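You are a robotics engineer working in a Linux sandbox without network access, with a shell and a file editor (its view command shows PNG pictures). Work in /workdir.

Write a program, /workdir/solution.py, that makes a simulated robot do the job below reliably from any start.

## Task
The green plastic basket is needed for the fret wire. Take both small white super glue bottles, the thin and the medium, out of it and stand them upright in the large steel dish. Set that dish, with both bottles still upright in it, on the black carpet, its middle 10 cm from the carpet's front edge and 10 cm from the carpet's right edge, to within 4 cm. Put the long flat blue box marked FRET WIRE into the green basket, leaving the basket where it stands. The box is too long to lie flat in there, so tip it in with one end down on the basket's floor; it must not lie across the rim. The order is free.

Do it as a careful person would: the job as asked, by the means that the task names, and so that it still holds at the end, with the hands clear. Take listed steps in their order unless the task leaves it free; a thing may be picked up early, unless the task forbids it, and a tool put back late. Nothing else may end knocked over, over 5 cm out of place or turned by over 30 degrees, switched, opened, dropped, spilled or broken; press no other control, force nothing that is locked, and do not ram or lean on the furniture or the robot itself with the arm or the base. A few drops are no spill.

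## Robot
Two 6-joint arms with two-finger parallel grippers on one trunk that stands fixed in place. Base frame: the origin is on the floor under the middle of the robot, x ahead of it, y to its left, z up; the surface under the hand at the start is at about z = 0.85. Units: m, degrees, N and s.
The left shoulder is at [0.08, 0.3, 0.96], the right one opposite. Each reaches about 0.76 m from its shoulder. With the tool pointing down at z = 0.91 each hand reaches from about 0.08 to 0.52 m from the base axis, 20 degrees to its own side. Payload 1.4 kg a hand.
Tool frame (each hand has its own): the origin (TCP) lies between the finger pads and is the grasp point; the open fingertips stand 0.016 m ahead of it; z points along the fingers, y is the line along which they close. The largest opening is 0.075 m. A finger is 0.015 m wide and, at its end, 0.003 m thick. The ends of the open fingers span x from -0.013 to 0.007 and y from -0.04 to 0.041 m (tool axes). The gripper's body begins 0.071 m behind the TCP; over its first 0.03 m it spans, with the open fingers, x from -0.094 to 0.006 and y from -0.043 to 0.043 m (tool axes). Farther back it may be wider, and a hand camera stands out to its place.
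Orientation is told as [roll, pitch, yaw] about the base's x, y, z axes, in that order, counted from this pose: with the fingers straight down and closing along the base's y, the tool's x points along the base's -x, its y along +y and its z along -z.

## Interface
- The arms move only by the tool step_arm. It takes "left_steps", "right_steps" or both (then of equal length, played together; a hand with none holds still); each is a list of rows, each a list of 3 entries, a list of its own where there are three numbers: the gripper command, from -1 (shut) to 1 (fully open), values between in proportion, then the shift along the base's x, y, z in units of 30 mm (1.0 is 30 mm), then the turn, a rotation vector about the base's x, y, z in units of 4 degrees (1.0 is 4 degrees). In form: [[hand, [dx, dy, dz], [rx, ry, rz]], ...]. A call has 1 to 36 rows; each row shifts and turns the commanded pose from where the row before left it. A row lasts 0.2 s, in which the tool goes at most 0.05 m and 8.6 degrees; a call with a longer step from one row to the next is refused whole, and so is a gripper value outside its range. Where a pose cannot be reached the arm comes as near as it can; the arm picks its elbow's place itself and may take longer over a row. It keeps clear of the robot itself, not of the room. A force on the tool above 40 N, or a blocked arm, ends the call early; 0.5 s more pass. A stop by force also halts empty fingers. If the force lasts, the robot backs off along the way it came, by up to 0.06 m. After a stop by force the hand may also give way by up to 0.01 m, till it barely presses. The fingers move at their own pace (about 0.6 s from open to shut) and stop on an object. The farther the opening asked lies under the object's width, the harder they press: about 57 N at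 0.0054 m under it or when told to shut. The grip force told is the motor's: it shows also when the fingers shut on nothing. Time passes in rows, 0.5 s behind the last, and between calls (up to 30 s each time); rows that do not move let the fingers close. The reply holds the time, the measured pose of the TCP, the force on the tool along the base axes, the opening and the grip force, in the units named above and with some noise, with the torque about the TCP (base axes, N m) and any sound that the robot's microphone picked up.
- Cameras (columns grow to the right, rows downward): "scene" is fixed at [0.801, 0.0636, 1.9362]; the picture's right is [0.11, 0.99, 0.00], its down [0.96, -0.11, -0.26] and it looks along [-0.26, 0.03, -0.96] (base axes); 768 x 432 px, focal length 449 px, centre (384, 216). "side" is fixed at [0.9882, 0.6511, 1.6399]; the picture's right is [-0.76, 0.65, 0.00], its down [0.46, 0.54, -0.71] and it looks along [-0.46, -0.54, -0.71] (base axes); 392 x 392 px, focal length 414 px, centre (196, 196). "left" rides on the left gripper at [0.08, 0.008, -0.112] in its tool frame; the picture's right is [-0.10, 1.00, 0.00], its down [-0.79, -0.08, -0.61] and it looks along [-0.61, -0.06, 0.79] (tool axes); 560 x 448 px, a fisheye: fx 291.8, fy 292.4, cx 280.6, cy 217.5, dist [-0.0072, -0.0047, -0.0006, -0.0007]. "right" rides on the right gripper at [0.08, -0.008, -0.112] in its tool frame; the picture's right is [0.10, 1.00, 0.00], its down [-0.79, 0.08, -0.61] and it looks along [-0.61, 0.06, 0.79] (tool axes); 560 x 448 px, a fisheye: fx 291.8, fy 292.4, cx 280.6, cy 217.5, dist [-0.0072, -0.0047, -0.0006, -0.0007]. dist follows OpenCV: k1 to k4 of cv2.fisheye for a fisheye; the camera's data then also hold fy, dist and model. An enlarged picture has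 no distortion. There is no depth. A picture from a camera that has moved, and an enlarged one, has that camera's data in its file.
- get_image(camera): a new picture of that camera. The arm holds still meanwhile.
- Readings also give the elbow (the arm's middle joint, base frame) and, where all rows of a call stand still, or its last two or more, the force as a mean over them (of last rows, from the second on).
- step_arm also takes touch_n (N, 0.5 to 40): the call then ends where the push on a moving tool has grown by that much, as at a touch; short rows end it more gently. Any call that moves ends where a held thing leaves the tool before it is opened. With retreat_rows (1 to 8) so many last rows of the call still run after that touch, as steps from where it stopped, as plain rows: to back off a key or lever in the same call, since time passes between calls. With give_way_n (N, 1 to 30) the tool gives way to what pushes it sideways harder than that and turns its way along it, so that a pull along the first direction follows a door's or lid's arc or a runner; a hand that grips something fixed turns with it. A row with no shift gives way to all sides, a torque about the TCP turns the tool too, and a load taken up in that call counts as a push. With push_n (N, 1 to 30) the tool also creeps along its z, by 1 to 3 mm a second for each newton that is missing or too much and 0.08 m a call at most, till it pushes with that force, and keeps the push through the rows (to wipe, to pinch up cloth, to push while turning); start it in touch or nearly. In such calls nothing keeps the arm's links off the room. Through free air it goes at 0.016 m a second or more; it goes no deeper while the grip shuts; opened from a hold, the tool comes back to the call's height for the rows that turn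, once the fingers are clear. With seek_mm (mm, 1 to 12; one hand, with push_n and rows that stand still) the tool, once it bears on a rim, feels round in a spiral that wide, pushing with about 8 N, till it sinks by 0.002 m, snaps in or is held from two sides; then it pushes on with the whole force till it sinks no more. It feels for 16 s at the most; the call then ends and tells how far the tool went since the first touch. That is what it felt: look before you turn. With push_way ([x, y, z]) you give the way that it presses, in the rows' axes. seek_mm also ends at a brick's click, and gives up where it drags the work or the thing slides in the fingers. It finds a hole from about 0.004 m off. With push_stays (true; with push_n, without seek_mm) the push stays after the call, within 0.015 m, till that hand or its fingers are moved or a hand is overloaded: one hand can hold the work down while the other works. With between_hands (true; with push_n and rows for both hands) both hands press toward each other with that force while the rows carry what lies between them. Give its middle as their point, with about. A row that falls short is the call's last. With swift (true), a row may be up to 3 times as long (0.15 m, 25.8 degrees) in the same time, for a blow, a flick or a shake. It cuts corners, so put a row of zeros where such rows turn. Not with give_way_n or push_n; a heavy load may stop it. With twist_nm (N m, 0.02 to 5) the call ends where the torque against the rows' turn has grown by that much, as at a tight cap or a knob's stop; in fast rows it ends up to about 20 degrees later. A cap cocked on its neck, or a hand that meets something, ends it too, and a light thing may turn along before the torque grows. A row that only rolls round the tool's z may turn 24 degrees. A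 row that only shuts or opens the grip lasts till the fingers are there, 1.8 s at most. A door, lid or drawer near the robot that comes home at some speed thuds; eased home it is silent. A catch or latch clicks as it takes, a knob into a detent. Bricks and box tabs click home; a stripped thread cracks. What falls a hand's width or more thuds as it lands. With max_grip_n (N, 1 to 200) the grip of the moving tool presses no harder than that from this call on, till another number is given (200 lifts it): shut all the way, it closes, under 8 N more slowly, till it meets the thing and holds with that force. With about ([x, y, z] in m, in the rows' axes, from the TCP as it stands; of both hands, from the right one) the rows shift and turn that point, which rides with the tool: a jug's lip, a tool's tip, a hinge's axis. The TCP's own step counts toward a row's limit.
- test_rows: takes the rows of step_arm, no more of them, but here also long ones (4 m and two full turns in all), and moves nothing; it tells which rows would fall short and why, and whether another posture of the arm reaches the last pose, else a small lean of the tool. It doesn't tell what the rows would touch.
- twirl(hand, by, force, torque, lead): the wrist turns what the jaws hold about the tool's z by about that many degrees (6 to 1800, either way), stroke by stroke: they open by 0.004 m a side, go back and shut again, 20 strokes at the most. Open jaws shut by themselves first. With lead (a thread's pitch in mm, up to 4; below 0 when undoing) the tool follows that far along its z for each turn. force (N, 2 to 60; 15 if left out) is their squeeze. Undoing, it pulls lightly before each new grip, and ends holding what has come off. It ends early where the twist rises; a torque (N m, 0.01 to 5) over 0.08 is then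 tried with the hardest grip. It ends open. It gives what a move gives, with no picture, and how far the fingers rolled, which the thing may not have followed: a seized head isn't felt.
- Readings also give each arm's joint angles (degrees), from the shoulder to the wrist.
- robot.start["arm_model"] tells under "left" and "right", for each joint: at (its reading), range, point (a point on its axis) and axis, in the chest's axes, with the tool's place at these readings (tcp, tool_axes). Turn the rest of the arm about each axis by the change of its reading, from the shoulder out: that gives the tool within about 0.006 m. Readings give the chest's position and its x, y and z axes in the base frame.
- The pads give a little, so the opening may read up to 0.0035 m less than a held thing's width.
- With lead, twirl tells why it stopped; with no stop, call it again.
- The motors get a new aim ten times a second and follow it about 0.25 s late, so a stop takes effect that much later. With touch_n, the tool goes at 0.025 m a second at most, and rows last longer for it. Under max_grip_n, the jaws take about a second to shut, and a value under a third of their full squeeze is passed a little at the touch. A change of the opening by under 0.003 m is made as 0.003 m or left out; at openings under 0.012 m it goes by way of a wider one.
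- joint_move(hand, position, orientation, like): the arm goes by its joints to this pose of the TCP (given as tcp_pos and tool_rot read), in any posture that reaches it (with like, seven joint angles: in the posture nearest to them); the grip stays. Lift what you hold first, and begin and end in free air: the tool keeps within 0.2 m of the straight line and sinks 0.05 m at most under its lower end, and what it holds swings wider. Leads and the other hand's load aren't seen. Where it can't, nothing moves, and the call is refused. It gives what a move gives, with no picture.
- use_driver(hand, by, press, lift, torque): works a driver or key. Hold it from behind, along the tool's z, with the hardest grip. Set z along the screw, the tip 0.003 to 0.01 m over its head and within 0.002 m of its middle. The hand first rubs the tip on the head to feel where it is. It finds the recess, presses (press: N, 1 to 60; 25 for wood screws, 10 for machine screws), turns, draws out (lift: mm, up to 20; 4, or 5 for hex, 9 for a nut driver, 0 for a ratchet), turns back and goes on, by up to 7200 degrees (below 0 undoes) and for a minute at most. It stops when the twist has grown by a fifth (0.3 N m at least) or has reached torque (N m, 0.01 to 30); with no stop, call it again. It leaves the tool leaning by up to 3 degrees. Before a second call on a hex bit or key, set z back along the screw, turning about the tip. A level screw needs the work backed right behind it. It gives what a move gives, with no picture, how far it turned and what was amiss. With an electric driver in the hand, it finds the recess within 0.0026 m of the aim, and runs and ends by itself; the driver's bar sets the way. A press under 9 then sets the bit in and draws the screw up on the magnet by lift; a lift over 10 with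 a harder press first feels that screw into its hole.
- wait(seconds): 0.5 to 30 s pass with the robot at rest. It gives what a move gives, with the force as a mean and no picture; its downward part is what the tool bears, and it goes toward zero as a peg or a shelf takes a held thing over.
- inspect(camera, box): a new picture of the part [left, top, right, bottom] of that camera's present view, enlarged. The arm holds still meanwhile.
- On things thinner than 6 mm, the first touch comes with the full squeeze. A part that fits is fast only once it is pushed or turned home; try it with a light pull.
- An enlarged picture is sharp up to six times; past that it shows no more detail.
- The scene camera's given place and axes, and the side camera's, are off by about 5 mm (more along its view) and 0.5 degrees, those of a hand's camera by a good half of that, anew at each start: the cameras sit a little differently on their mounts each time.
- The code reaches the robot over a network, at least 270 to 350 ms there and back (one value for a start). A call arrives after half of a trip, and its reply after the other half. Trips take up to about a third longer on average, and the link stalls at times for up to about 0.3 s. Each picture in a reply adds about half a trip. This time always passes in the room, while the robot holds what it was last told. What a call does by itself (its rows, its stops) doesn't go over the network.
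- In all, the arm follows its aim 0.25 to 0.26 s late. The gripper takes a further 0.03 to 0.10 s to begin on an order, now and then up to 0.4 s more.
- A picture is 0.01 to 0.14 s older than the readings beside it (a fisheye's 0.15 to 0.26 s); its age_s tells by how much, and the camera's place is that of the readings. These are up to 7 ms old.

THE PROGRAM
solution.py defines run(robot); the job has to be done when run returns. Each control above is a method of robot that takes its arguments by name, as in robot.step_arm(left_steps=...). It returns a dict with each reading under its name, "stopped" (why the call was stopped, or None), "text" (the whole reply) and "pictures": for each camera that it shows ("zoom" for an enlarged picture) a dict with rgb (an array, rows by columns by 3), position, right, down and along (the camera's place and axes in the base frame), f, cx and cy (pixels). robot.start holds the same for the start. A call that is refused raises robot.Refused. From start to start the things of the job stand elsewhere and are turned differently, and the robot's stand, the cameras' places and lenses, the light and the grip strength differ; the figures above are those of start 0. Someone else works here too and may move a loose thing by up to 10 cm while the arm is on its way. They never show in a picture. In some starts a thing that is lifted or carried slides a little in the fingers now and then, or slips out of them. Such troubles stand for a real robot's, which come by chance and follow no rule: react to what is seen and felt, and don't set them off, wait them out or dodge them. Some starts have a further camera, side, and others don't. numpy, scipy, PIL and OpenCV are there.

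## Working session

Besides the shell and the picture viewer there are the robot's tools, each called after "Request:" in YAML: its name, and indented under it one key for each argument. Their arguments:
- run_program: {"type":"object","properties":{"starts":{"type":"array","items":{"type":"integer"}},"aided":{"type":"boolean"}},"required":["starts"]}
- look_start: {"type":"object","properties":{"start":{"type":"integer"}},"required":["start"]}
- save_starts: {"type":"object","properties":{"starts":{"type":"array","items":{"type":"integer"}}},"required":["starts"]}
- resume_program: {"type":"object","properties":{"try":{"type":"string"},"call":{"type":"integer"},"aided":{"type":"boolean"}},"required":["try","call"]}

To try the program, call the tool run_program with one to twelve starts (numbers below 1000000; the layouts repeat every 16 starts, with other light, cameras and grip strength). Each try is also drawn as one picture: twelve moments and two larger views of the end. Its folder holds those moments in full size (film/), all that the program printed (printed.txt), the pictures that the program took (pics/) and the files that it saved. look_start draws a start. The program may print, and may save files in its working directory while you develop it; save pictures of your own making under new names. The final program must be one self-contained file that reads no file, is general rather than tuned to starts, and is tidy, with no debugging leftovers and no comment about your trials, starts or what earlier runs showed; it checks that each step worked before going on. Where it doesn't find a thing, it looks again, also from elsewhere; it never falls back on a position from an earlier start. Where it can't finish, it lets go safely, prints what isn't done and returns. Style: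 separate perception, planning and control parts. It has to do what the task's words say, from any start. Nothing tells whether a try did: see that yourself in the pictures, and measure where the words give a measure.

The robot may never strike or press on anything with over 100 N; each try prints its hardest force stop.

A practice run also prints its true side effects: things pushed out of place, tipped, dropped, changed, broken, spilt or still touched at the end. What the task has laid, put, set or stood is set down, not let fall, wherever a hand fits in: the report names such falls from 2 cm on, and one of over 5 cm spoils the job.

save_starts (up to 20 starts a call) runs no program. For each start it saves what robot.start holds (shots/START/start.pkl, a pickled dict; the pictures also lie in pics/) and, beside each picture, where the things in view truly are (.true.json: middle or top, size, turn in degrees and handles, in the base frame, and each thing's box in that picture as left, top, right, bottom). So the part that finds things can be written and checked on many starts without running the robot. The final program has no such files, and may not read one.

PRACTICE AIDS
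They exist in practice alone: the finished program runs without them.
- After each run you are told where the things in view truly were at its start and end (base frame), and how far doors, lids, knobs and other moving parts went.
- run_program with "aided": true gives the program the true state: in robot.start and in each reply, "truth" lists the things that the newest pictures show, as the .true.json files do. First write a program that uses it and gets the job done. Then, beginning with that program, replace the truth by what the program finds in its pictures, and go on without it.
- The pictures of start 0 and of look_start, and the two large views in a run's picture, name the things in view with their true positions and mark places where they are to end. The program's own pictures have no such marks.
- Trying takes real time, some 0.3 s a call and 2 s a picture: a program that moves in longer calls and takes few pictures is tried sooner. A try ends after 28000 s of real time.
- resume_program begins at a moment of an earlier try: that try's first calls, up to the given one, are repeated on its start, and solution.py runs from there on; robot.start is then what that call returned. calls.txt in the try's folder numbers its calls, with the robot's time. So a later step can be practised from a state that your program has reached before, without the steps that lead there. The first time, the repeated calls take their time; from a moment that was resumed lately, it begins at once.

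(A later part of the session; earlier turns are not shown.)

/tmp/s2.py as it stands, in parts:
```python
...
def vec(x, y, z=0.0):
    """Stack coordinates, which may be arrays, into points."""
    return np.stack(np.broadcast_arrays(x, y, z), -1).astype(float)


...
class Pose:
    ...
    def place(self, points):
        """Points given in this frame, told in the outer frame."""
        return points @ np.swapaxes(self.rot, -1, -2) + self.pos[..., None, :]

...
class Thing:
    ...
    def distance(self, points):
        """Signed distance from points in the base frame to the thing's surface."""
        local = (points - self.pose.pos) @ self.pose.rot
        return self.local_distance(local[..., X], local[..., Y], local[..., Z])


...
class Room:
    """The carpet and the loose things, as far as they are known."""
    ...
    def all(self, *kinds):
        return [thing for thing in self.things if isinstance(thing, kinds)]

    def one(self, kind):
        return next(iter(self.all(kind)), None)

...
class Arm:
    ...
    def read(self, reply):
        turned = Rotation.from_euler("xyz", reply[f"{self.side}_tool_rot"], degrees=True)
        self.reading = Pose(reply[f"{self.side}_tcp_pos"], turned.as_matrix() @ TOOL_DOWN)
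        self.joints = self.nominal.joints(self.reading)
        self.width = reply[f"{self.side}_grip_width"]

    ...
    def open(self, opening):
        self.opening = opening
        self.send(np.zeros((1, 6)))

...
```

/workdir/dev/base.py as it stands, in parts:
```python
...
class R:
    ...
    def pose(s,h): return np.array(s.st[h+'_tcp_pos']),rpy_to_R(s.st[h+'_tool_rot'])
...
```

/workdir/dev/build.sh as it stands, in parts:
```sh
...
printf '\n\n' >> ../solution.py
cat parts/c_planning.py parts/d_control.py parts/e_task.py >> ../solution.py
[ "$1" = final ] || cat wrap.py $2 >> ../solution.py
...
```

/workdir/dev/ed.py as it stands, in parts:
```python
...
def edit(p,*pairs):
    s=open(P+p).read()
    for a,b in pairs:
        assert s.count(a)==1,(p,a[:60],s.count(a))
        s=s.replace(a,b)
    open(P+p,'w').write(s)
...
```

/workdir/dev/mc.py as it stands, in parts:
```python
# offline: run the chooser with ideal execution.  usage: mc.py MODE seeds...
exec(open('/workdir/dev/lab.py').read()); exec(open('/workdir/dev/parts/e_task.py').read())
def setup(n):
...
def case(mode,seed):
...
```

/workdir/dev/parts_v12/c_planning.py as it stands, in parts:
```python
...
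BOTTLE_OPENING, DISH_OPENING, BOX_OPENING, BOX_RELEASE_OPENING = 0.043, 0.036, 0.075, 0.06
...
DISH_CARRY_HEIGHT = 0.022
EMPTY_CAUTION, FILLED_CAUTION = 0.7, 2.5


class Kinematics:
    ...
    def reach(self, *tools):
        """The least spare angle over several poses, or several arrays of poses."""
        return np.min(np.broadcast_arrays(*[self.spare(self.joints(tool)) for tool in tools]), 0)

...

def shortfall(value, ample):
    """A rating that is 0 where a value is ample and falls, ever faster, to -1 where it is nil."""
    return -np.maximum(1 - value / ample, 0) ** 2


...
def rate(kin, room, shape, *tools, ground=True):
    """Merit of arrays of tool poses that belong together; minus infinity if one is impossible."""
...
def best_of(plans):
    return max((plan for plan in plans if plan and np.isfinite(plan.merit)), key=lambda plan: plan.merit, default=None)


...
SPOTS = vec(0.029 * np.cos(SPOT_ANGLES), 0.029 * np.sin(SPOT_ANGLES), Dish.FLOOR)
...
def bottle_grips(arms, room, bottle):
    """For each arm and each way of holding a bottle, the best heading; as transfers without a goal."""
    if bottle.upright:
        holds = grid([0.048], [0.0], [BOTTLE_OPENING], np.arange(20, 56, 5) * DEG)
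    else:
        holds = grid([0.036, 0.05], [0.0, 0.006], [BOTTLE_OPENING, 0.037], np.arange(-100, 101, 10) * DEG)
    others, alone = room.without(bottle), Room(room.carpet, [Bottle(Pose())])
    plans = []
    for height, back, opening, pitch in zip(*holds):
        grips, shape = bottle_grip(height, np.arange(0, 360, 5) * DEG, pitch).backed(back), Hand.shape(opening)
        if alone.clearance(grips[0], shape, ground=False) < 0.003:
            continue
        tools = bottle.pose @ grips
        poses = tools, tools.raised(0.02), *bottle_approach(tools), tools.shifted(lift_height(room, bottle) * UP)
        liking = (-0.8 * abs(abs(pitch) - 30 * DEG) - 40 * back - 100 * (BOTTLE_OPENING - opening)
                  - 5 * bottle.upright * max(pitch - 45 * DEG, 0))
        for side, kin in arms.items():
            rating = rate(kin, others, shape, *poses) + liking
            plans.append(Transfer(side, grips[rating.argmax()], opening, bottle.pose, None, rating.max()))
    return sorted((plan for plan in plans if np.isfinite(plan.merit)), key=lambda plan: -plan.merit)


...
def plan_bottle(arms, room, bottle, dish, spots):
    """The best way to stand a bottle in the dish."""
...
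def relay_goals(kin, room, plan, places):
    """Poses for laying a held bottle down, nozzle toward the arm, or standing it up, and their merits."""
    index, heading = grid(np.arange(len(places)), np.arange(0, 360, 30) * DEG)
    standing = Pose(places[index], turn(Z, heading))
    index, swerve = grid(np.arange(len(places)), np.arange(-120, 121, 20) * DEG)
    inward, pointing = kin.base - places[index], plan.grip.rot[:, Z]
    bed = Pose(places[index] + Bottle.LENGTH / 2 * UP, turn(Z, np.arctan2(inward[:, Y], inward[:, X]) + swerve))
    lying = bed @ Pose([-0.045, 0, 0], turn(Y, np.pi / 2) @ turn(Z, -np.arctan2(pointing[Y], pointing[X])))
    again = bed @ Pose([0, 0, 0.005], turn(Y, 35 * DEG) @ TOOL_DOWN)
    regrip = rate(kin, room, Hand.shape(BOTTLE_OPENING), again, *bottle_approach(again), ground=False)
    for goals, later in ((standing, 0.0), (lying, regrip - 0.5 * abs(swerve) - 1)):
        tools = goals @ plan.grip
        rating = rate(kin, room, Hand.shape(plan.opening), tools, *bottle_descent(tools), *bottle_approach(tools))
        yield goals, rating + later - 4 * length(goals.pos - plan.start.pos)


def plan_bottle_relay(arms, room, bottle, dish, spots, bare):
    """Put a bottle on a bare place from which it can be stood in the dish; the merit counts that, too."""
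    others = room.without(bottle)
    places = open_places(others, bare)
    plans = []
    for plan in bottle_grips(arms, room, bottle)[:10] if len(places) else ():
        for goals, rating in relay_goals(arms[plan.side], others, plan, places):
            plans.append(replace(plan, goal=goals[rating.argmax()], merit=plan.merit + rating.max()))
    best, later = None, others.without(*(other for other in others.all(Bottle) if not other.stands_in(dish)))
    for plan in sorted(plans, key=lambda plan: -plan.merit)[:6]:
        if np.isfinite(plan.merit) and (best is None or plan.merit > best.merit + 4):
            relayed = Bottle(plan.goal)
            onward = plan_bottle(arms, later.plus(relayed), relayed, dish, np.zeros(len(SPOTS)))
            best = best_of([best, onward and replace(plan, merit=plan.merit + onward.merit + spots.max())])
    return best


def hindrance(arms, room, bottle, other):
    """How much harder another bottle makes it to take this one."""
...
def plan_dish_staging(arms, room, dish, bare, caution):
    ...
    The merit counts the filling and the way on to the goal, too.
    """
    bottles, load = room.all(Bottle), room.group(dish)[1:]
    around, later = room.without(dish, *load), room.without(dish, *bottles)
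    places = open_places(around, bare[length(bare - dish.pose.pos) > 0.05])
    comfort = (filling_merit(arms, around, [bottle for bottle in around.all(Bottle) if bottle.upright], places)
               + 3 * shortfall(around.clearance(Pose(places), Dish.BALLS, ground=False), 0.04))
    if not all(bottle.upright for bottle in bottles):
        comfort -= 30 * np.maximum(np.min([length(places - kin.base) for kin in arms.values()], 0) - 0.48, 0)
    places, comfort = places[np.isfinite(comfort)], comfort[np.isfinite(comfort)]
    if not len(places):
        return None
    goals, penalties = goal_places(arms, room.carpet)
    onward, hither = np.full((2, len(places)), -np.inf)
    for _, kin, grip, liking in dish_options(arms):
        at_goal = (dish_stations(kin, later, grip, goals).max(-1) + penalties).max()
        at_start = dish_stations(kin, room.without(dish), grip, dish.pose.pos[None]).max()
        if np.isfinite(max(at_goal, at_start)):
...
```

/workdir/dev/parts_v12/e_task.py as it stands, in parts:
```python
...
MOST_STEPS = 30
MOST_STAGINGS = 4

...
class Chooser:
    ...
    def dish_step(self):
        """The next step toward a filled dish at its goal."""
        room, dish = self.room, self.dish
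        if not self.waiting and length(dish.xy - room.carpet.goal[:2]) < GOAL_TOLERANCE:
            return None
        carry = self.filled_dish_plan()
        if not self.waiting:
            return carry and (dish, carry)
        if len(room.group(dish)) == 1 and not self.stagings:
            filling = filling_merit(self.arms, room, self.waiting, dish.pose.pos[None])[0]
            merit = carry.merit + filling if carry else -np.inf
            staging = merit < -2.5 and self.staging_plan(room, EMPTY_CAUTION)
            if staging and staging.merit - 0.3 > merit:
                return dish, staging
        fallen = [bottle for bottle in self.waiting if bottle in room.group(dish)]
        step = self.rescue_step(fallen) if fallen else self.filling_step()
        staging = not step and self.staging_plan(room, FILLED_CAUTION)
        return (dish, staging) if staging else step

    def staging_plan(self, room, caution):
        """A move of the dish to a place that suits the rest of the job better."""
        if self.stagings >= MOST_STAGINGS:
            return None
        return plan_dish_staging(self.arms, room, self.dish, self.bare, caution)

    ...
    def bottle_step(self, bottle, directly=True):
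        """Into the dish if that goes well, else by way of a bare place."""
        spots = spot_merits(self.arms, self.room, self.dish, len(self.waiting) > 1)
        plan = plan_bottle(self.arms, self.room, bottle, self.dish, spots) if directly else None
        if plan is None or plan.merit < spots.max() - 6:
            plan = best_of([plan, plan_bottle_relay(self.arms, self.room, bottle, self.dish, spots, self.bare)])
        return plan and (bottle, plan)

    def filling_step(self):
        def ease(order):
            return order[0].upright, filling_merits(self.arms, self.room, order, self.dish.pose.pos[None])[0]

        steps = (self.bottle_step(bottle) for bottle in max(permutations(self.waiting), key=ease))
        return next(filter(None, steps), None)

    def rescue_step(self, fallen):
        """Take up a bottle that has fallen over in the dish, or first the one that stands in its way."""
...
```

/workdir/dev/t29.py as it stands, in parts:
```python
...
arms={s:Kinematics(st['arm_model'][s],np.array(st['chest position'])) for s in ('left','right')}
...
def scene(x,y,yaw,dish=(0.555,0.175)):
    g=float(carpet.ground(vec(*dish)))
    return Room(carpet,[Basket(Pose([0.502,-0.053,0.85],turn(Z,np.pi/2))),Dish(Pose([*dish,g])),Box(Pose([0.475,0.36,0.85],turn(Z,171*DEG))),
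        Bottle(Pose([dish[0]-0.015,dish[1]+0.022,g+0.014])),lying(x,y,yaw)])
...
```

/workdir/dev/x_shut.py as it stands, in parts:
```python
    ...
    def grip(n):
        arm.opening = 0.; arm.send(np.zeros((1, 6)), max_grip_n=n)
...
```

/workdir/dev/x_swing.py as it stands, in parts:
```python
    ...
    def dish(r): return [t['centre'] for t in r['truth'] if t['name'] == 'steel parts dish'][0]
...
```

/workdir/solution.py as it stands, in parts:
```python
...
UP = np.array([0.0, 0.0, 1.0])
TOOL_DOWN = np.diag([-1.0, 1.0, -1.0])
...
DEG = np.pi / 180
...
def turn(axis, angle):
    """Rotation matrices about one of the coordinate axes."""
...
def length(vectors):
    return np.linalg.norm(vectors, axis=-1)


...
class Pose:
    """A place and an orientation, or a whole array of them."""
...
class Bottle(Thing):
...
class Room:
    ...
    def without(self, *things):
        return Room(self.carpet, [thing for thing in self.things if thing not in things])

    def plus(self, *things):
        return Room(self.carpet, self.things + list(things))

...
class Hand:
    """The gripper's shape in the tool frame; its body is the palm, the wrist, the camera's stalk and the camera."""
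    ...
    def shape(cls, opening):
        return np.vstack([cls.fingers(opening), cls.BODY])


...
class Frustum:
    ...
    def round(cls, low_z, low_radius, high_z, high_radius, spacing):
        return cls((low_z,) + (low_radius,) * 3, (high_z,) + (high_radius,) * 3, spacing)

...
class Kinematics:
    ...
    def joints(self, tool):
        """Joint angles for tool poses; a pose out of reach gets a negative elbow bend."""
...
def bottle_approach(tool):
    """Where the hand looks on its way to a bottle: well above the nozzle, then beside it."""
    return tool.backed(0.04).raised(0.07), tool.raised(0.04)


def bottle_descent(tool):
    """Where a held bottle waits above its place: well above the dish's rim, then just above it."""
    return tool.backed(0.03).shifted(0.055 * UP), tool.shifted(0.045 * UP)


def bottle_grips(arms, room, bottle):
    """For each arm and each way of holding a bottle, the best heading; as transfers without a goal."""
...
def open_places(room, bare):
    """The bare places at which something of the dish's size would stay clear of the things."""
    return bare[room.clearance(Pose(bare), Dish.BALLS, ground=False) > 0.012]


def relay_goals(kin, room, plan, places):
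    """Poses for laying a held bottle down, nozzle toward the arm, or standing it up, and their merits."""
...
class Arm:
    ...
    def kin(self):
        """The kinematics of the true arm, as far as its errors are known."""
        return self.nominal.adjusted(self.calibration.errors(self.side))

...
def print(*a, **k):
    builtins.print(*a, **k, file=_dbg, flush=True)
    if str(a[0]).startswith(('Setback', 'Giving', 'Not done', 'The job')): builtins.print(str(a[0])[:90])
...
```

View /workdir/pics/v.png

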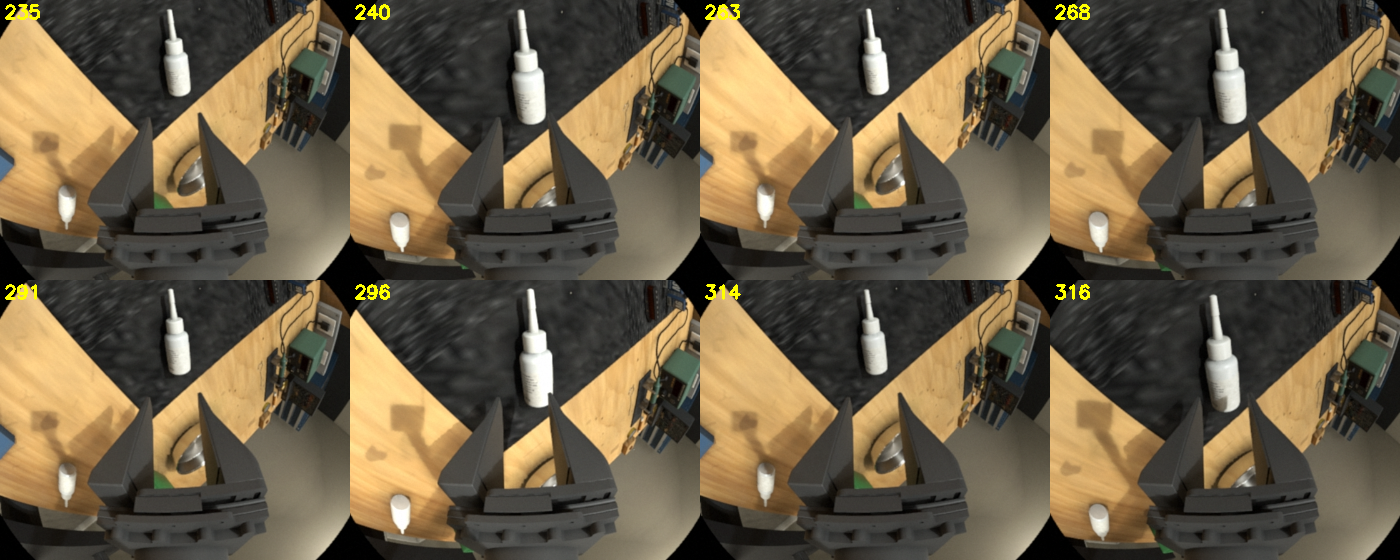

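```bash
cd /workdir && cat dev/mc.py | cut -c1-220; python3 - <<'E'
import sys; sys.path.insert(0,'dev')
from ed import edit
edit('c_planning.py',
("np.arange(-100, 101, 10) * DEG","np.arange(-150, 151, 10) * DEG"),
("""        comfort -= 30 * np.maximum(np.min([length(places - kin.base) for kin in arms.values()], 0) - 0.48, 0)
""","""        comfort -= 30 * np.maximum(from_shoulders(arms, places) - NEAR_REACH, 0)
"""),
("""EMPTY_CAUTION, FILLED_CAUTION = 0.7, 2.5
""","""EMPTY_CAUTION, FILLED_CAUTION = 0.7, 2.5
NEAR_REACH, FAR_REACH = 0.48, 0.56
"""),
("""def shortfall(value, ample):
""",'''def from_shoulders(arms, places):
    """The distance from places to the nearer shoulder."""
    return np.min([length(places - kin.base) for kin in arms.values()], 0)


def shortfall(value, ample):
'''))
edit('e_task.py',
("""        step = self.rescue_step(fallen) if fallen else self.filling_step()
        staging = not step and self.staging_plan(room, FILLED_CAUTION)
        return (dish, staging) if staging else step
""",'''        if not fallen:
            return self.filling_step() or self.staging_step()
        if from_shoulders(self.arms, dish.pose.pos) > FAR_REACH:
            return self.staging_step() or self.rescue_step(fallen)
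        return self.rescue_step(fallen) or self.staging_step()

    def staging_step(self):
        """Bring the dish to where it can be filled, and where a bottle that falls stays within reach."""
        plan = self.staging_plan(self.room, FILLED_CAUTION)
        return plan and (self.dish, plan)
'''),
("MOST_STAGINGS = 4","MOST_STAGINGS = 6"))
E
sh dev/build.sh final; python3 dev/t29.py solution.py '[(.669,.02),(.60,-.2)]' 'range(0,360,45)'
```

```text
# offline: run the chooser with ideal execution.  usage: mc.py MODE seeds...
exec(open('/workdir/dev/lab.py').read()); exec(open('/workdir/dev/parts/e_task.py').read())
def setup(n):
    st=pickle.load(open(f'/workdir/shots/{n}/start.pkl','rb')); T=from_truth(json.load(open(f'/workdir/shots/{n}/pics/000_scene.true.json'))['things'])
    K={s:Kinematics(st['arm_model'][s],np.array(st['chest position'])) for s in ('left','right')}
    room=Room(T['carpet'],[T['basket'],T['dish'],T['box'],*T['bottles']]); c=room.carpet; k=c.pose.pos
    p=vec(*grid(np.arange(0.3,0.72,0.024),np.arange(-0.45,0.45,0.024))); p[:,2]=c.ground(p)
    return K,room,p[(abs(c.depth(p))>0.072)&(p[:,0]>k[0]-0.26+0.088)&(p[:,1]>k[1]-0.52+0.088)&(p[:,0]<k[0]+0.11)&(p[:,1]>k[1]-0.4-(p[:,0]<k[0]-.02))]
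def fall(room,kind,centre,reach,rng,inside=None):
    for _ in range(50):
        n=3000; tip=np.where(rng.random(n)<.4,90,rng.uniform(30,88,n)) if kind is Bottle else np.where(rng.random(n)<.1,0,rng.uniform(12,50,n))
        S=np.column_stack([centre[0]+rng.uniform(-reach,reach,n),centre[1]+rng.uniform(-reach,reach,n),rng.uniform(0,6.28,n),tip*DEG]); free=(tip==90)|(tip==0)
        S=np.vstack([possible(kind,S[free],room,False),possible(kind,S[~free],room,True)]); rng.shuffle(S)
        for s in S:
            t=resting(kind,s,room.floor); com=centre_of(t)
            if room.clearance(t.pose.shifted(.002*UP),kind.BALLS,ground=False)>-.001 and (inside is None or (inside.encloses(t.pose.pos) and inside.encloses(com))) and (kind is Box or s[3]>50*DEG or isinstance(inside,Bas
def play(K,room,bare,stagings=0,most=9):
    out=[]
    for _ in range(most):
        if not undone(room): return True,out
        t0=time.time(); s=Chooser(K,room,bare,stagings).next_step()
        if not s: break
        th,plan=s; mv=plan.goal@plan.start.inverse(); moved=room.group(th) if isinstance(th,Dish) else [th]
        fin=length(plan.goal.pos-room.carpet.goal)<.032 if th.NAME=='dish' else room.one(Dish if th.NAME=='bottle' else Basket).encloses(plan.goal.pos)
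        stagings+=th.NAME=='dish' and not fin
        out.append('%s%s%s %.1f'%(th.NAME[:3],plan.side[0].upper(),'' if fin else '>(%.2f %.2f%s)'%(*plan.goal.pos[:2],' lie' if plan.goal.rot[2,2]<.5 else ''),plan.merit)+(' top%.0f over%.0f'%(plan.route.pos[:,2].max()*
        room=room.without(*moved).plus(*[type(t)(plan.goal if t is th else mv@t.pose) for t in moved])
    return not undone(room),out
def case(mode,seed):
    K,room,bare=setup(seed%16); rng=np.random.default_rng(seed); bas,dish,box=(room.one(k) for k in (Basket,Dish,Box)); B=room.all(Bottle); st=0
    if mode in('dish2','dish1'):
        ok=open_places(room.without(dish),bare); ok=ok[length(ok-room.carpet.goal)<.3]
        dish2=Dish(Pose(room.carpet.goal-[.015,0,0] if seed%2 else ok[rng.integers(len(ok))])); room=room.without(dish,*B).plus(dish2); st=1
        room=room.plus(fall(room,Bottle,dish2.xy,.07,rng,dish2) if mode=='dish2' else Bottle(Pose(dish2.pose.pos+SPOTS[rng.integers(18)])))
        room=room.plus(fall(room,Bottle,dish2.xy,.07,rng,dish2))
    if mode=='basket':
        room=room.without(B[seed%2]); room=room.plus(fall(room,Bottle,bas.xy,.07,rng,bas))
    if mode=='table':
        room=room.without(B[seed%2]); room=room.plus(fall(room,Bottle,(bas.xy+dish.xy)/2,.1,rng))
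    if mode=='box':
        d=Dish(Pose(room.carpet.goal)); room=room.without(dish,box,*B).plus(d,*[Bottle(Pose(d.pose.pos+SPOTS[i])) for i in (0,9)]); room=room.plus(fall(room,Box,bas.xy,.16,rng))
    return K,room,bare,st
if __name__=='__main__':
  for seed in map(int,sys.argv[2:]):
    ok,out=play(*case(sys.argv[1],seed)); print(sys.argv[1],seed,'OK' if ok else 'STUCK',' | '.join(out),flush=True)
2076 ../solution.py
(0.669, 0.02) 0 grips 0 best -99.0 cpu 1
(0.669, 0.02) 45 grips 0 best -99.0 cpu 1
(0.669, 0.02) 90 grips 2 best -24.8 | left relay merit -35.3 pitch 80 tilt 36 -> [0.493 0.462] yaw 145 cpu 5
(0.669, 0.02) 135 grips 2 best -20.7 | left direct merit -21.9 pitch 50 tilt 44 -> [0.56  0.146] up cpu 4
(0.669, 0.02) 180 grips 3 best -20.5 | left direct merit -21.7 pitch 50 tilt 46 -> [0.56  0.146] up cpu 4
(0.669, 0.02) 225 grips 0 best -99.0 cpu 1
(0.669, 0.02) 270 grips 7 best -23.8 | right direct merit -23.8 pitch 60 tilt 45 -> [0.57 0.15] up cpu 4
(0.669, 0.02) 315 grips 0 best -99.0 cpu 1
(0.6, -0.2) 0 grips 24 best -5.1 cpu 3
(0.6, -0.2) 45 grips 30 best -5.2 cpu 3
(0.6, -0.2) 90 grips 70 best -8.8 | right relay merit -20.4 pitch 90 tilt 15 -> [ 0.464 -0.26 ] yaw -101 cpu 5
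(0.6, -0.2) 135 grips 35 best -8.7 | right relay merit -14.0 pitch 50 tilt 40 -> [ 0.528 -0.28 ] up cpu 4
(0.6, -0.2) 180 grips 29 best -4.0 | right relay merit -6.7 pitch 50 tilt 40 -> [ 0.552 -0.28 ] up cpu 4
(0.6, -0.2) 225 grips 37 best -4.0 | right relay merit -6.8 pitch 50 tilt 40 -> [ 0.528 -0.28 ] up cpu 4
(0.6, -0.2) 270 grips 76 best -7.7 | right direct merit -9.2 pitch 60 tilt 33 -> [0.57 0.15] up cpu 4
(0.6, -0.2) 315 grips 14 best -13.3 | right relay merit -28.2 pitch 90 tilt 25 -> [ 0.462 -0.235] yaw -97 cpu 4
```

```bash
cd /workdir && cat > dev/t31.py <<'E'
import sys; sys.path.insert(0,'/workdir/dev')
from t29 import *
room=scene(.6,-.2,0.); b=room.things[-1]; others=room.without(b); places=open_places(others,bare); print(len(places))
for plan in bottle_grips(arms,room,b)[:24]:
    out=[]
    for goals,rating in relay_goals(arms[plan.side],others,plan,places):
        g=goals[rating.argmax()]; out.append('%.1f %s yaw %.0f'%(rating.max(),g.pos[:2],np.degrees(np.arctan2(g.rot[1,2],g.rot[0,2]))))
    print(plan.side,'%.1f'%plan.merit,'pitch %.0f'%np.degrees(np.arccos(-plan.grip.rot[2,2])),plan.grip.pos,np.degrees(arms[plan.side].joints(plan.start@plan.grip)).round(),out[1])
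print(np.degrees(arms['right'].limits).round().tolist())
E
python3 dev/t31.py solution.py
```

```text
205
right -5.1 pitch 120 [-0.005  0.     0.033] [ 11.  50.  47.  53.  -6. -10.] -inf [ 0.427 -0.41 ] yaw 49
right -5.2 pitch 130 [-0.005  0.     0.032] [12. 41. 67. 33. -8. -9.] -inf [ 0.427 -0.41 ] yaw 49
right -5.2 pitch 130 [-0.005  0.     0.046] [12. 44. 62. 35. -7. -9.] -inf [ 0.427 -0.41 ] yaw 49
right -5.7 pitch 120 [-0.005  0.     0.047] [ 11.  54.  40.  57.  -6. -10.] -inf [ 0.427 -0.41 ] yaw 49
right -5.7 pitch 120 [-0.005  0.     0.033] [ 11.  50.  47.  53.  -6. -10.] -inf [ 0.427 -0.41 ] yaw 49
right -5.8 pitch 130 [-0.005  0.     0.032] [12. 41. 67. 33. -8. -9.] -inf [ 0.427 -0.41 ] yaw 49
right -5.8 pitch 130 [-0.005  0.     0.046] [12. 44. 62. 35. -7. -9.] -inf [ 0.427 -0.41 ] yaw 49
right -6.3 pitch 120 [-0.005  0.     0.047] [ 11.  54.  40.  57.  -6. -10.] -inf [ 0.427 -0.41 ] yaw 49
right -7.1 pitch 140 [-0.004  0.     0.031] [ 13.  36.  82.  13. -10.  -8.] -inf [ 0.427 -0.41 ] yaw 49
right -7.1 pitch 140 [-0.004  0.     0.045] [12. 38. 77. 15. -9. -8.] -inf [ 0.427 -0.41 ] yaw 49
right -7.7 pitch 140 [-0.004  0.     0.031] [ 13.  36.  82.  13. -10.  -8.] -inf [ 0.427 -0.41 ] yaw 49
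right -7.7 pitch 140 [-0.004  0.     0.045] [12. 38. 77. 15. -9. -8.] -inf [ 0.427 -0.41 ] yaw 49
right -12.3 pitch 130 [0.    0.    0.036] [12. 42. 66. 32. -8. -9.] -inf [ 0.427 -0.41 ] yaw 49
right -12.3 pitch 130 [0.   0.   0.05] [12. 45. 61. 35. -7. -9.] -inf [ 0.427 -0.41 ] yaw 49
right -12.9 pitch 130 [0.    0.    0.036] [12. 42. 66. 32. -8. -9.] -inf [ 0.427 -0.41 ] yaw 49
right -12.9 pitch 130 [0.   0.   0.05] [12. 45. 61. 35. -7. -9.] -inf [ 0.427 -0.41 ] yaw 49
right -14.1 pitch 120 [0.    0.    0.036] [ 11.  51.  47.  53.  -6. -10.] -inf [ 0.427 -0.41 ] yaw 49
right -14.7 pitch 120 [0.    0.    0.036] [ 11.  51.  47.  53.  -6. -10.] -inf [ 0.427 -0.41 ] yaw 49
right -14.7 pitch 120 [0.   0.   0.05] [ 11.  55.  39.  57.  -5. -10.] -inf [ 0.427 -0.41 ] yaw 49
right -15.3 pitch 120 [0.   0.   0.05] [ 11.  55.  39.  57.  -5. -10.] -inf [ 0.427 -0.41 ] yaw 49
right -17.5 pitch 140 [0.    0.    0.036] [ 13.  37.  81.  13. -10.  -8.] -inf [ 0.427 -0.41 ] yaw 49
right -17.5 pitch 140 [0.   0.   0.05] [12. 40. 76. 15. -9. -8.] -inf [ 0.427 -0.41 ] yaw 49
right -18.1 pitch 140 [0.    0.    0.036] [ 13.  37.  81.  13. -10.  -8.] -inf [ 0.427 -0.41 ] yaw 49
right -18.1 pitch 140 [0.   0.   0.05] [12. 40. 76. 15. -9. -8.] -inf [ 0.427 -0.41 ] yaw 49
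[[-148.0, 173.0], [-88.0, 118.0], [12.0, 161.0], [-74.0, 102.0], [-88.0, 88.0], [-118.0, 118.0]]
```

```bash
cd /workdir && cat > dev/t31.py <<'E'
import sys; sys.path.insert(0,'/workdir/dev')
from t29 import *
room=scene(.6,-.2,0.); b=room.things[-1]; others=room.without(b); places=open_places(others,bare)
plan=bottle_grips(arms,room,b)[0]; kin=arms[plan.side]
p=places[length(places-[0.44,-0.3,.85]).argmin()]; print(p, places[:,0].min())
for sw in range(0,181,20):
    inward=kin.base-p; pointing=plan.grip.rot[:,Z]
    bed=Pose(p+0.014*UP,turn(Z,np.arctan2(inward[Y],inward[X])+sw*DEG))
    ly=bed@Pose([-0.045,0,0],turn(Y,np.pi/2)@turn(Z,-np.arctan2(pointing[Y],pointing[X])))
    again=bed@Pose([0,0,0.005],turn(Y,35*DEG)@TOOL_DOWN); t=ly@plan.grip
    print(sw,np.degrees(kin.joints(t)).round(),'%.0f'%np.degrees(kin.reach(t,*bottle_descent(t),*bottle_approach(t))),np.degrees(kin.joints(again)).round(),'%.0f'%np.degrees(kin.reach(again,*bottle_approach(again))))
E
python3 dev/t31.py solution.py
```

```text
[ 0.456 -0.304  0.85 ] 0.4560000000000002
0 [ -1.  56.  36. 118.   0. 180.] -62 [ -1.   6. 130.   9.  -0. 180.] -62
20 [   2.   54.   39.  116.   -9. -165.] -50 [ -10.    8.  126.   14.   16. -155.] -37
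40 [   4.   50.   46.  109.  -17. -149.] -45 [ -17.   15.  116.   28.   28. -130.] -11
60 [   6.   44.   56.   99.  -24. -131.] -28 [ -20.   25.  100.   47.   34. -103.] 15
80 [   7.   37.   68.   86.  -28. -110.] -10 [-20.  37.  80.  69.  34. -79.] 10
100 [  8.  29.  79.  70. -30. -88.] 7 [-18.  50.  59.  89.  31. -58.] -13
120 [  7.  23.  90.  55. -28. -65.] 23 [-14.  64.  33. 109.  24. -40.] -41
140 [  5.  17.  98.  43. -21. -42.] 35 [-10.  84.  -6. 133.  17. -26.] -52
160 [  3.  14. 103.  35. -11. -20.] 43 [ -6.  89. -15. 140.   9. -12.] -60
180 [ -1.  13. 105.  32.   0.   0.] 46 [ -1.  91. -18. 143.  -0.   0.] -62
```

```bash
cd /workdir && cat dev/lab.py | cut -c1-200 | head -30; python3 - <<'E'
import sys; sys.path.insert(0,'dev')
from ed import edit
edit('c_planning.py',
('''    """Poses for laying a held bottle down, nozzle toward the arm, or standing it up, and their merits."""
''','''    """Poses for standing a held bottle up or laying it down, and their merits.

    It is laid so that the next grip can stand it up or, failing that, near enough to be turned further.
    """
'''),
("""    regrip = rate(kin, room, Hand.shape(BOTTLE_OPENING), again, *bottle_approach(again), ground=False)
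""","""    regrip = np.maximum(rate(kin, room, Hand.shape(BOTTLE_OPENING), again, *bottle_approach(again), ground=False),
                        -10 - 30 * length(inward))
"""),
('''def plan_bottle_relay(arms, room, bottle, dish, spots, bare):
    """Put a bottle on a bare place from which it can be stood in the dish; the merit counts that, too."""
''','''def plan_bottle_relay(arms, room, bottle, dish, bare, further=True):
    """Put a bottle on a bare place from which it can be stood in the dish, if need be by a further relay.

    The merit counts those steps, too.
    """
'''),
("""            relayed = Bottle(plan.goal)
            onward = plan_bottle(arms, later.plus(relayed), relayed, dish, np.zeros(len(SPOTS)))
            best = best_of([best, onward and replace(plan, merit=plan.merit + onward.merit + spots.max())])
    return best
""","""            relayed = Bottle(plan.goal)
            onward = plan_bottle(arms, later.plus(relayed), relayed, dish, np.zeros(len(SPOTS)))
            if onward is None and further and not relayed.upright:
                onward = plan_bottle_relay(arms, later.plus(relayed), relayed, dish, bare, further=False)
            best = best_of([best, onward and replace(plan, merit=plan.merit + onward.merit)])
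    return best
"""))
edit('e_task.py',
("""            plan = best_of([plan, plan_bottle_relay(self.arms, self.room, bottle, self.dish, spots, self.bare)])
""","""            relay = plan_bottle_relay(self.arms, self.room, bottle, self.dish, self.bare)
            plan = best_of([plan, relay and replace(relay, merit=relay.merit + spots.max())])
"""))
E
sh dev/build.sh final; awk 'length>120' solution.py; python3 dev/t29.py solution.py '[(.60,-.2),(.55,.45)]' 'range(0,360,45)'
```

```text
import sys,pickle,glob,time,json
sys.path.insert(0,'/workdir/dev')
from cam import sheet
exec(''.join(open('/workdir/dev/parts/'+p).read() for p in ('a_common.py','b_perception.py','b2_finding.py','c_planning.py')))
np.set_printoptions(precision=3,suppress=True,linewidth=200)
def each(pat): return ((d.split('/')[-1],pickle.load(open(d+'/log.pkl','rb'))) for d in sorted(glob.glob('/workdir/runs/'+pat)) if glob.glob(d+'/log.pkl'))
def logs(pat): return list(each(pat))
def from_truth(truth):
    out={'bottles':[]}
    for t in truth:
        n=t['name']
        if n=='black bench carpet': out['carpet']=Carpet(Pose(np.array(t['top'])+[-0.16,-0.22,0]))
        if 'centre' not in t or 'foot_top_z' not in t: continue
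        pose=Pose([*t['centre'][:2],t['foot_top_z'][0]],turn(Z,t['yaw']*DEG))
        if 'super glue' in n: out['bottles'].append(Bottle(pose)); th=out['bottles'][-1]
        elif n=='steel parts dish': th=out['dish']=Dish(pose)
        elif n=='used battery box': th=out['basket']=Basket(pose)
        elif n=='fret wire box': th=out['box']=Box(pose@Pose(rot=turn(Z,np.pi/2)))
        else: continue
        th.tilt=t['tilt']; th.centre=np.array(t['centre'])
    return out
def paint(img,tr,col=(255,0,255),nl=0):
    for p,n,w,b in zip(tr.pixels,tr.normals,tr.weights,tr.bounding):
        if w>1e-5 and abs(p)<3000:
            cv2.circle(img,(int(p.real*16),int(p.imag*16)),16,col if b else (0,255,255),-1,cv2.LINE_AA,4)
            if nl and b: cv2.line(img,(int(p.real),int(p.imag)),(int((p+nl*n).real),int((p+nl*n).imag)),col,1)
    return img
class Replay:
    """fake robot for one logged survey"""
    def __init__(s,first,over,zooms): s.start={'pictures':{'scene':first}}; s.over=over; s.zooms=zooms; s.n=0
2086 ../solution.py
(0.6, -0.2) 0 grips 24 best -5.1 | right relay merit -52.6 pitch 120 tilt 30 -> [ 0.432 -0.242] yaw -57 cpu 10
(0.6, -0.2) 45 grips 30 best -5.2 | right relay merit -52.7 pitch 130 tilt 40 -> [ 0.434 -0.265] yaw -61 cpu 11
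(0.6, -0.2) 90 grips 70 best -8.8 | right relay merit -20.4 pitch 90 tilt 15 -> [ 0.464 -0.26 ] yaw -101 cpu 5
(0.6, -0.2) 135 grips 35 best -8.7 | right relay merit -14.0 pitch 50 tilt 40 -> [ 0.528 -0.28 ] up cpu 4
(0.6, -0.2) 180 grips 29 best -4.0 | right relay merit -6.7 pitch 50 tilt 40 -> [ 0.552 -0.28 ] up cpu 4
(0.6, -0.2) 225 grips 37 best -4.0 | right relay merit -6.8 pitch 50 tilt 40 -> [ 0.528 -0.28 ] up cpu 4
(0.6, -0.2) 270 grips 76 best -7.7 | right direct merit -9.2 pitch 60 tilt 33 -> [0.57 0.15] up cpu 4
(0.6, -0.2) 315 grips 14 best -13.3 | right relay merit -28.2 pitch 90 tilt 25 -> [ 0.462 -0.235] yaw -97 cpu 4
(0.55, 0.45) 0 grips 32 best -5.1 | left relay merit -57.0 pitch 120 tilt 30 -> [0.452 0.443] yaw 85 cpu 9
(0.55, 0.45) 45 grips 28 best -5.1 | left relay merit -57.1 pitch 120 tilt 30 -> [0.452 0.443] yaw 85 cpu 9
(0.55, 0.45) 90 grips 96 best -5.5 | left direct merit -21.3 pitch 60 tilt 41 -> [0.57 0.15] up cpu 10
(0.55, 0.45) 135 grips 99 best -3.1 | left direct merit -3.1 pitch 50 tilt 40 -> [0.57 0.15] up cpu 2
(0.55, 0.45) 180 grips 35 best -4.0 | left direct merit -4.4 pitch 50 tilt 40 -> [0.57 0.15] up cpu 2
(0.55, 0.45) 225 grips 33 best -4.0 | left direct merit -4.4 pitch 50 tilt 40 -> [0.57 0.15] up cpu 2
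(0.55, 0.45) 270 grips 110 best -4.4 | left direct merit -4.4 pitch 50 tilt 40 -> [0.57 0.15] up cpu 2
(0.55, 0.45) 315 grips 86 best -4.4 | left direct merit -40.3 pitch 70 tilt 40 -> [0.57 0.15] up cpu 10
```

```bash
cd /workdir && python3 - <<'E'
import sys; sys.path.insert(0,'dev')
from ed import edit
edit('c_planning.py',("-10 - 30 * length(inward))","-4 - 20 * length(inward))"),("bottle_grips(arms, room, bottle)[:10]","bottle_grips(arms, room, bottle)[:20]"))
for f in ('dev/lab.py','dev/mc.py'):
    s=open(f).read().replace("'/workdir/dev/parts/'+p","PARTS+p").replace("'/workdir/dev/parts/e_task.py'","PARTS+'e_task.py'")
    if f.endswith('lab.py') and 'PARTS=' not in s: s="import os; PARTS='/workdir/dev/'+os.environ.get('PARTS','parts')+'/'\n"+s
    s=s.replace('most=9','most=14')
    open(f,'w').write(s)
E
ls shots | tr '\n' ' '; export OMP_NUM_THREADS=1 OPENBLAS_NUM_THREADS=1
cat > /tmp/mcall.sh <<'E'
cd /workdir; export OMP_NUM_THREADS=1 OPENBLAS_NUM_THREADS=1
python3 dev/mc.py table $(seq 100 131); python3 dev/mc.py dish2 $(seq 100 115); python3 dev/mc.py dish1 $(seq 100 115); python3 dev/mc.py basket $(seq 100 115)
E
(PARTS=parts_v12 sh /tmp/mcall.sh > /tmp/mc_old.txt 2>&1 &) ; sh /tmp/mcall.sh > /tmp/mc_new.txt 2>&1; echo done
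```

```text
0 1 10 11 12 13 14 15 2 268 3 4 5 6 7 8 9 
Still running in the background as job /tmp/bash_jobs.1000/34cdca3217a3 (pid 28639).
```

```bash
cd /workdir; sleep 420; for f in old new; do echo $f $(wc -l < /tmp/mc_$f.txt) stuck: $(grep -c STUCK /tmp/mc_$f.txt); grep STUCK /tmp/mc_$f.txt | cut -c1-70; done
```

```text
old 31 stuck: 8
table 109 STUCK disR>(0.49 -0.16) -7.1 top22 over0 25s | botR -1.2 | d
table 110 STUCK disR>(0.47 0.08) -7.3 top82 over0 34s | botR -2.0 | di
table 111 STUCK disR>(0.52 -0.23) -8.7 top22 over0 | botR -0.3 | disR>
table 113 STUCK disR>(0.52 0.20) -6.4 top82 over0 42s | botR -2.8 | bo
table 120 STUCK disL>(0.47 -0.09) -3.0 top22 over0 | botL -0.3 | disL>
table 126 STUCK disR>(0.47 0.08) -7.1 top82 over0 36s | botR -2.0 | di
table 127 STUCK disR>(0.52 -0.23) -8.5 top22 over0 28s | botR -0.3 21s
table 128 STUCK disR>(0.47 -0.14) -3.1 top22 over0 | botL -0.3 | disR>
new 27 stuck: 2
table 111 STUCK disR>(0.52 -0.23) -8.7 top22 over0 | botR -0.3 | disR>
table 113 STUCK disR>(0.52 0.20) -6.4 top82 over0 42s | botR -2.8 | bo
```

```bash
cd /workdir; cat > dev/t32.py <<'E'
import sys; argv=sys.argv; sys.argv=['x']; __name__='m'
exec(open('/workdir/dev/mc.py').read())
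for seed in map(int,argv[2:]):
    K,room,bare,st=case(argv[1],seed)
    print(seed,' '.join('%s%s'%(t.NAME[:3],t.xy)+(' tilt %.0f yaw %.0f'%(np.degrees(np.arccos(t.pose.rot[2,2])),np.degrees(np.arctan2(t.pose.rot[1,2],t.pose.rot[0,2]))) if t.pose.rot[2,2]<.99 else '') for t in room.things))
    for b in room.all(Bottle):
        if not b.upright:
            for name,r in (('all',room),('no dish',room.without(room.one(Dish))),('no basket',room.without(room.one(Basket))),('no box',room.without(room.one(Box))),('alone',Room(room.carpet,[b]))):
                g=bottle_grips(K,r,b); print('   ',name,len(g),g and '%.1f'%g[0].merit,end=';')
            print(' gap',[(t.NAME,round(1000*t.distance(b.pose.place(vec(0,0,np.array([.03,.05])))).min()-14)) for t in room.without(b).things])
E
python3 dev/t32.py table 111 113; grep STUCK /tmp/mc_new.txt | cut -c1-400
```

```text
111 bas[ 0.502 -0.037] dis[ 0.57 -0.24] box[0.448 0.27 ] bot[ 0.502 -0.007] bot[ 0.57  -0.141] tilt 90 yaw 2
    all 24 -6.4;    no dish 24 -5.2;    no basket 25 -6.4;    no box 24 -6.4;    alone 25 -5.2; gap [('basket', 47), ('dish', 23), ('box', 346), ('bottle', 137)]
113 bas[ 0.502 -0.038] dis[ 0.565 -0.23 ] box[0.467 0.331] bot[ 0.502 -0.008] bot[ 0.505 -0.162] tilt 90 yaw -156
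    all 73 -4.0;    no dish 73 -4.0;    no basket 77 -4.0;    no box 73 -4.0;    alone 77 -4.0; gap [('basket', 57), ('dish', 22), ('box', 434), ('bottle', 140)]
table 111 STUCK disR>(0.52 -0.23) -8.7 top22 over0 | botR -0.3 | disR>(0.47 -0.28) -9.2 top22 over0 27s | disR>(0.52 -0.23) -8.5 top22 over0 67s | disR>(0.47 -0.28) -9.2 top22 over0 48s | disR>(0.52 -0.23) -8.5 top22 over0 78s | disR>(0.47 -0.28) -9.2 top22 over0 47s | boxL -0.7 44s
table 113 STUCK disR>(0.52 0.20) -6.4 top82 over0 42s | botR -2.8 | botR>(0.49 -0.26) -11.2 | botR>(0.49 -0.26) -6.7 | botR>(0.49 -0.26) -6.7 | botR>(0.49 -0.26) -6.7 | botR>(0.49 -0.26) -6.7 | botR>(0.49 -0.26) -6.7 | botR>(0.49 -0.26) -6.7 | botR>(0.49 -0.26) -6.7 | botR>(0.49 -0.26) -6.7 | botR>(0.49 -0.26) -6.7 | botR>(0.49 -0.26) -6.7 | botR>(0.49 -0.26) -6.7
```

```bash
cd /workdir; pgrep -af mc.py; wc -l /tmp/mc_old.txt /tmp/mc_new.txt; grep -c STUCK /tmp/mc_old.txt /tmp/mc_new.txt; grep STUCK /tmp/mc_new.txt | cut -c1-260; wc -l dev/parts/*.py
```

```text
   70 /tmp/mc_old.txt
   48 /tmp/mc_new.txt
  118 total
/tmp/mc_old.txt:11
/tmp/mc_new.txt:3
table 111 STUCK disR>(0.52 -0.23) -8.7 top22 over0 | botR -0.3 | disR>(0.47 -0.28) -9.2 top22 over0 27s | disR>(0.52 -0.23) -8.5 top22 over0 67s | disR>(0.47 -0.28) -9.2 top22 over0 48s | disR>(0.52 -0.23) -8.5 top22 over0 78s | disR>(0.47 -0.28) -9.2 top22 ov
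table 113 STUCK disR>(0.52 0.20) -6.4 top82 over0 42s | botR -2.8 | botR>(0.49 -0.26) -11.2 | botR>(0.49 -0.26) -6.7 | botR>(0.49 -0.26) -6.7 | botR>(0.49 -0.26) -6.7 | botR>(0.49 -0.26) -6.7 | botR>(0.49 -0.26) -6.7 | botR>(0.49 -0.26) -6.7 | botR>(0.49 -0.26
table 127 STUCK disR>(0.52 -0.23) -8.5 top22 over0 | botR -0.3 | disR>(0.47 -0.28) -9.2 top22 over0 26s | disR>(0.52 -0.23) -8.3 top22 over0 23s | disR>(0.47 -0.28) -9.2 top22 over0 27s | disR>(0.52 -0.23) -8.3 top22 over0 25s | disR>(0.47 -0.28) -9.2 top22 ov
  350 dev/parts/a_common.py
  273 dev/parts/b2_finding.py
  294 dev/parts/b_perception.py
  585 dev/parts/c_planning.py
  223 dev/parts/d_control.py
  359 dev/parts/e_task.py
 2084 total
```

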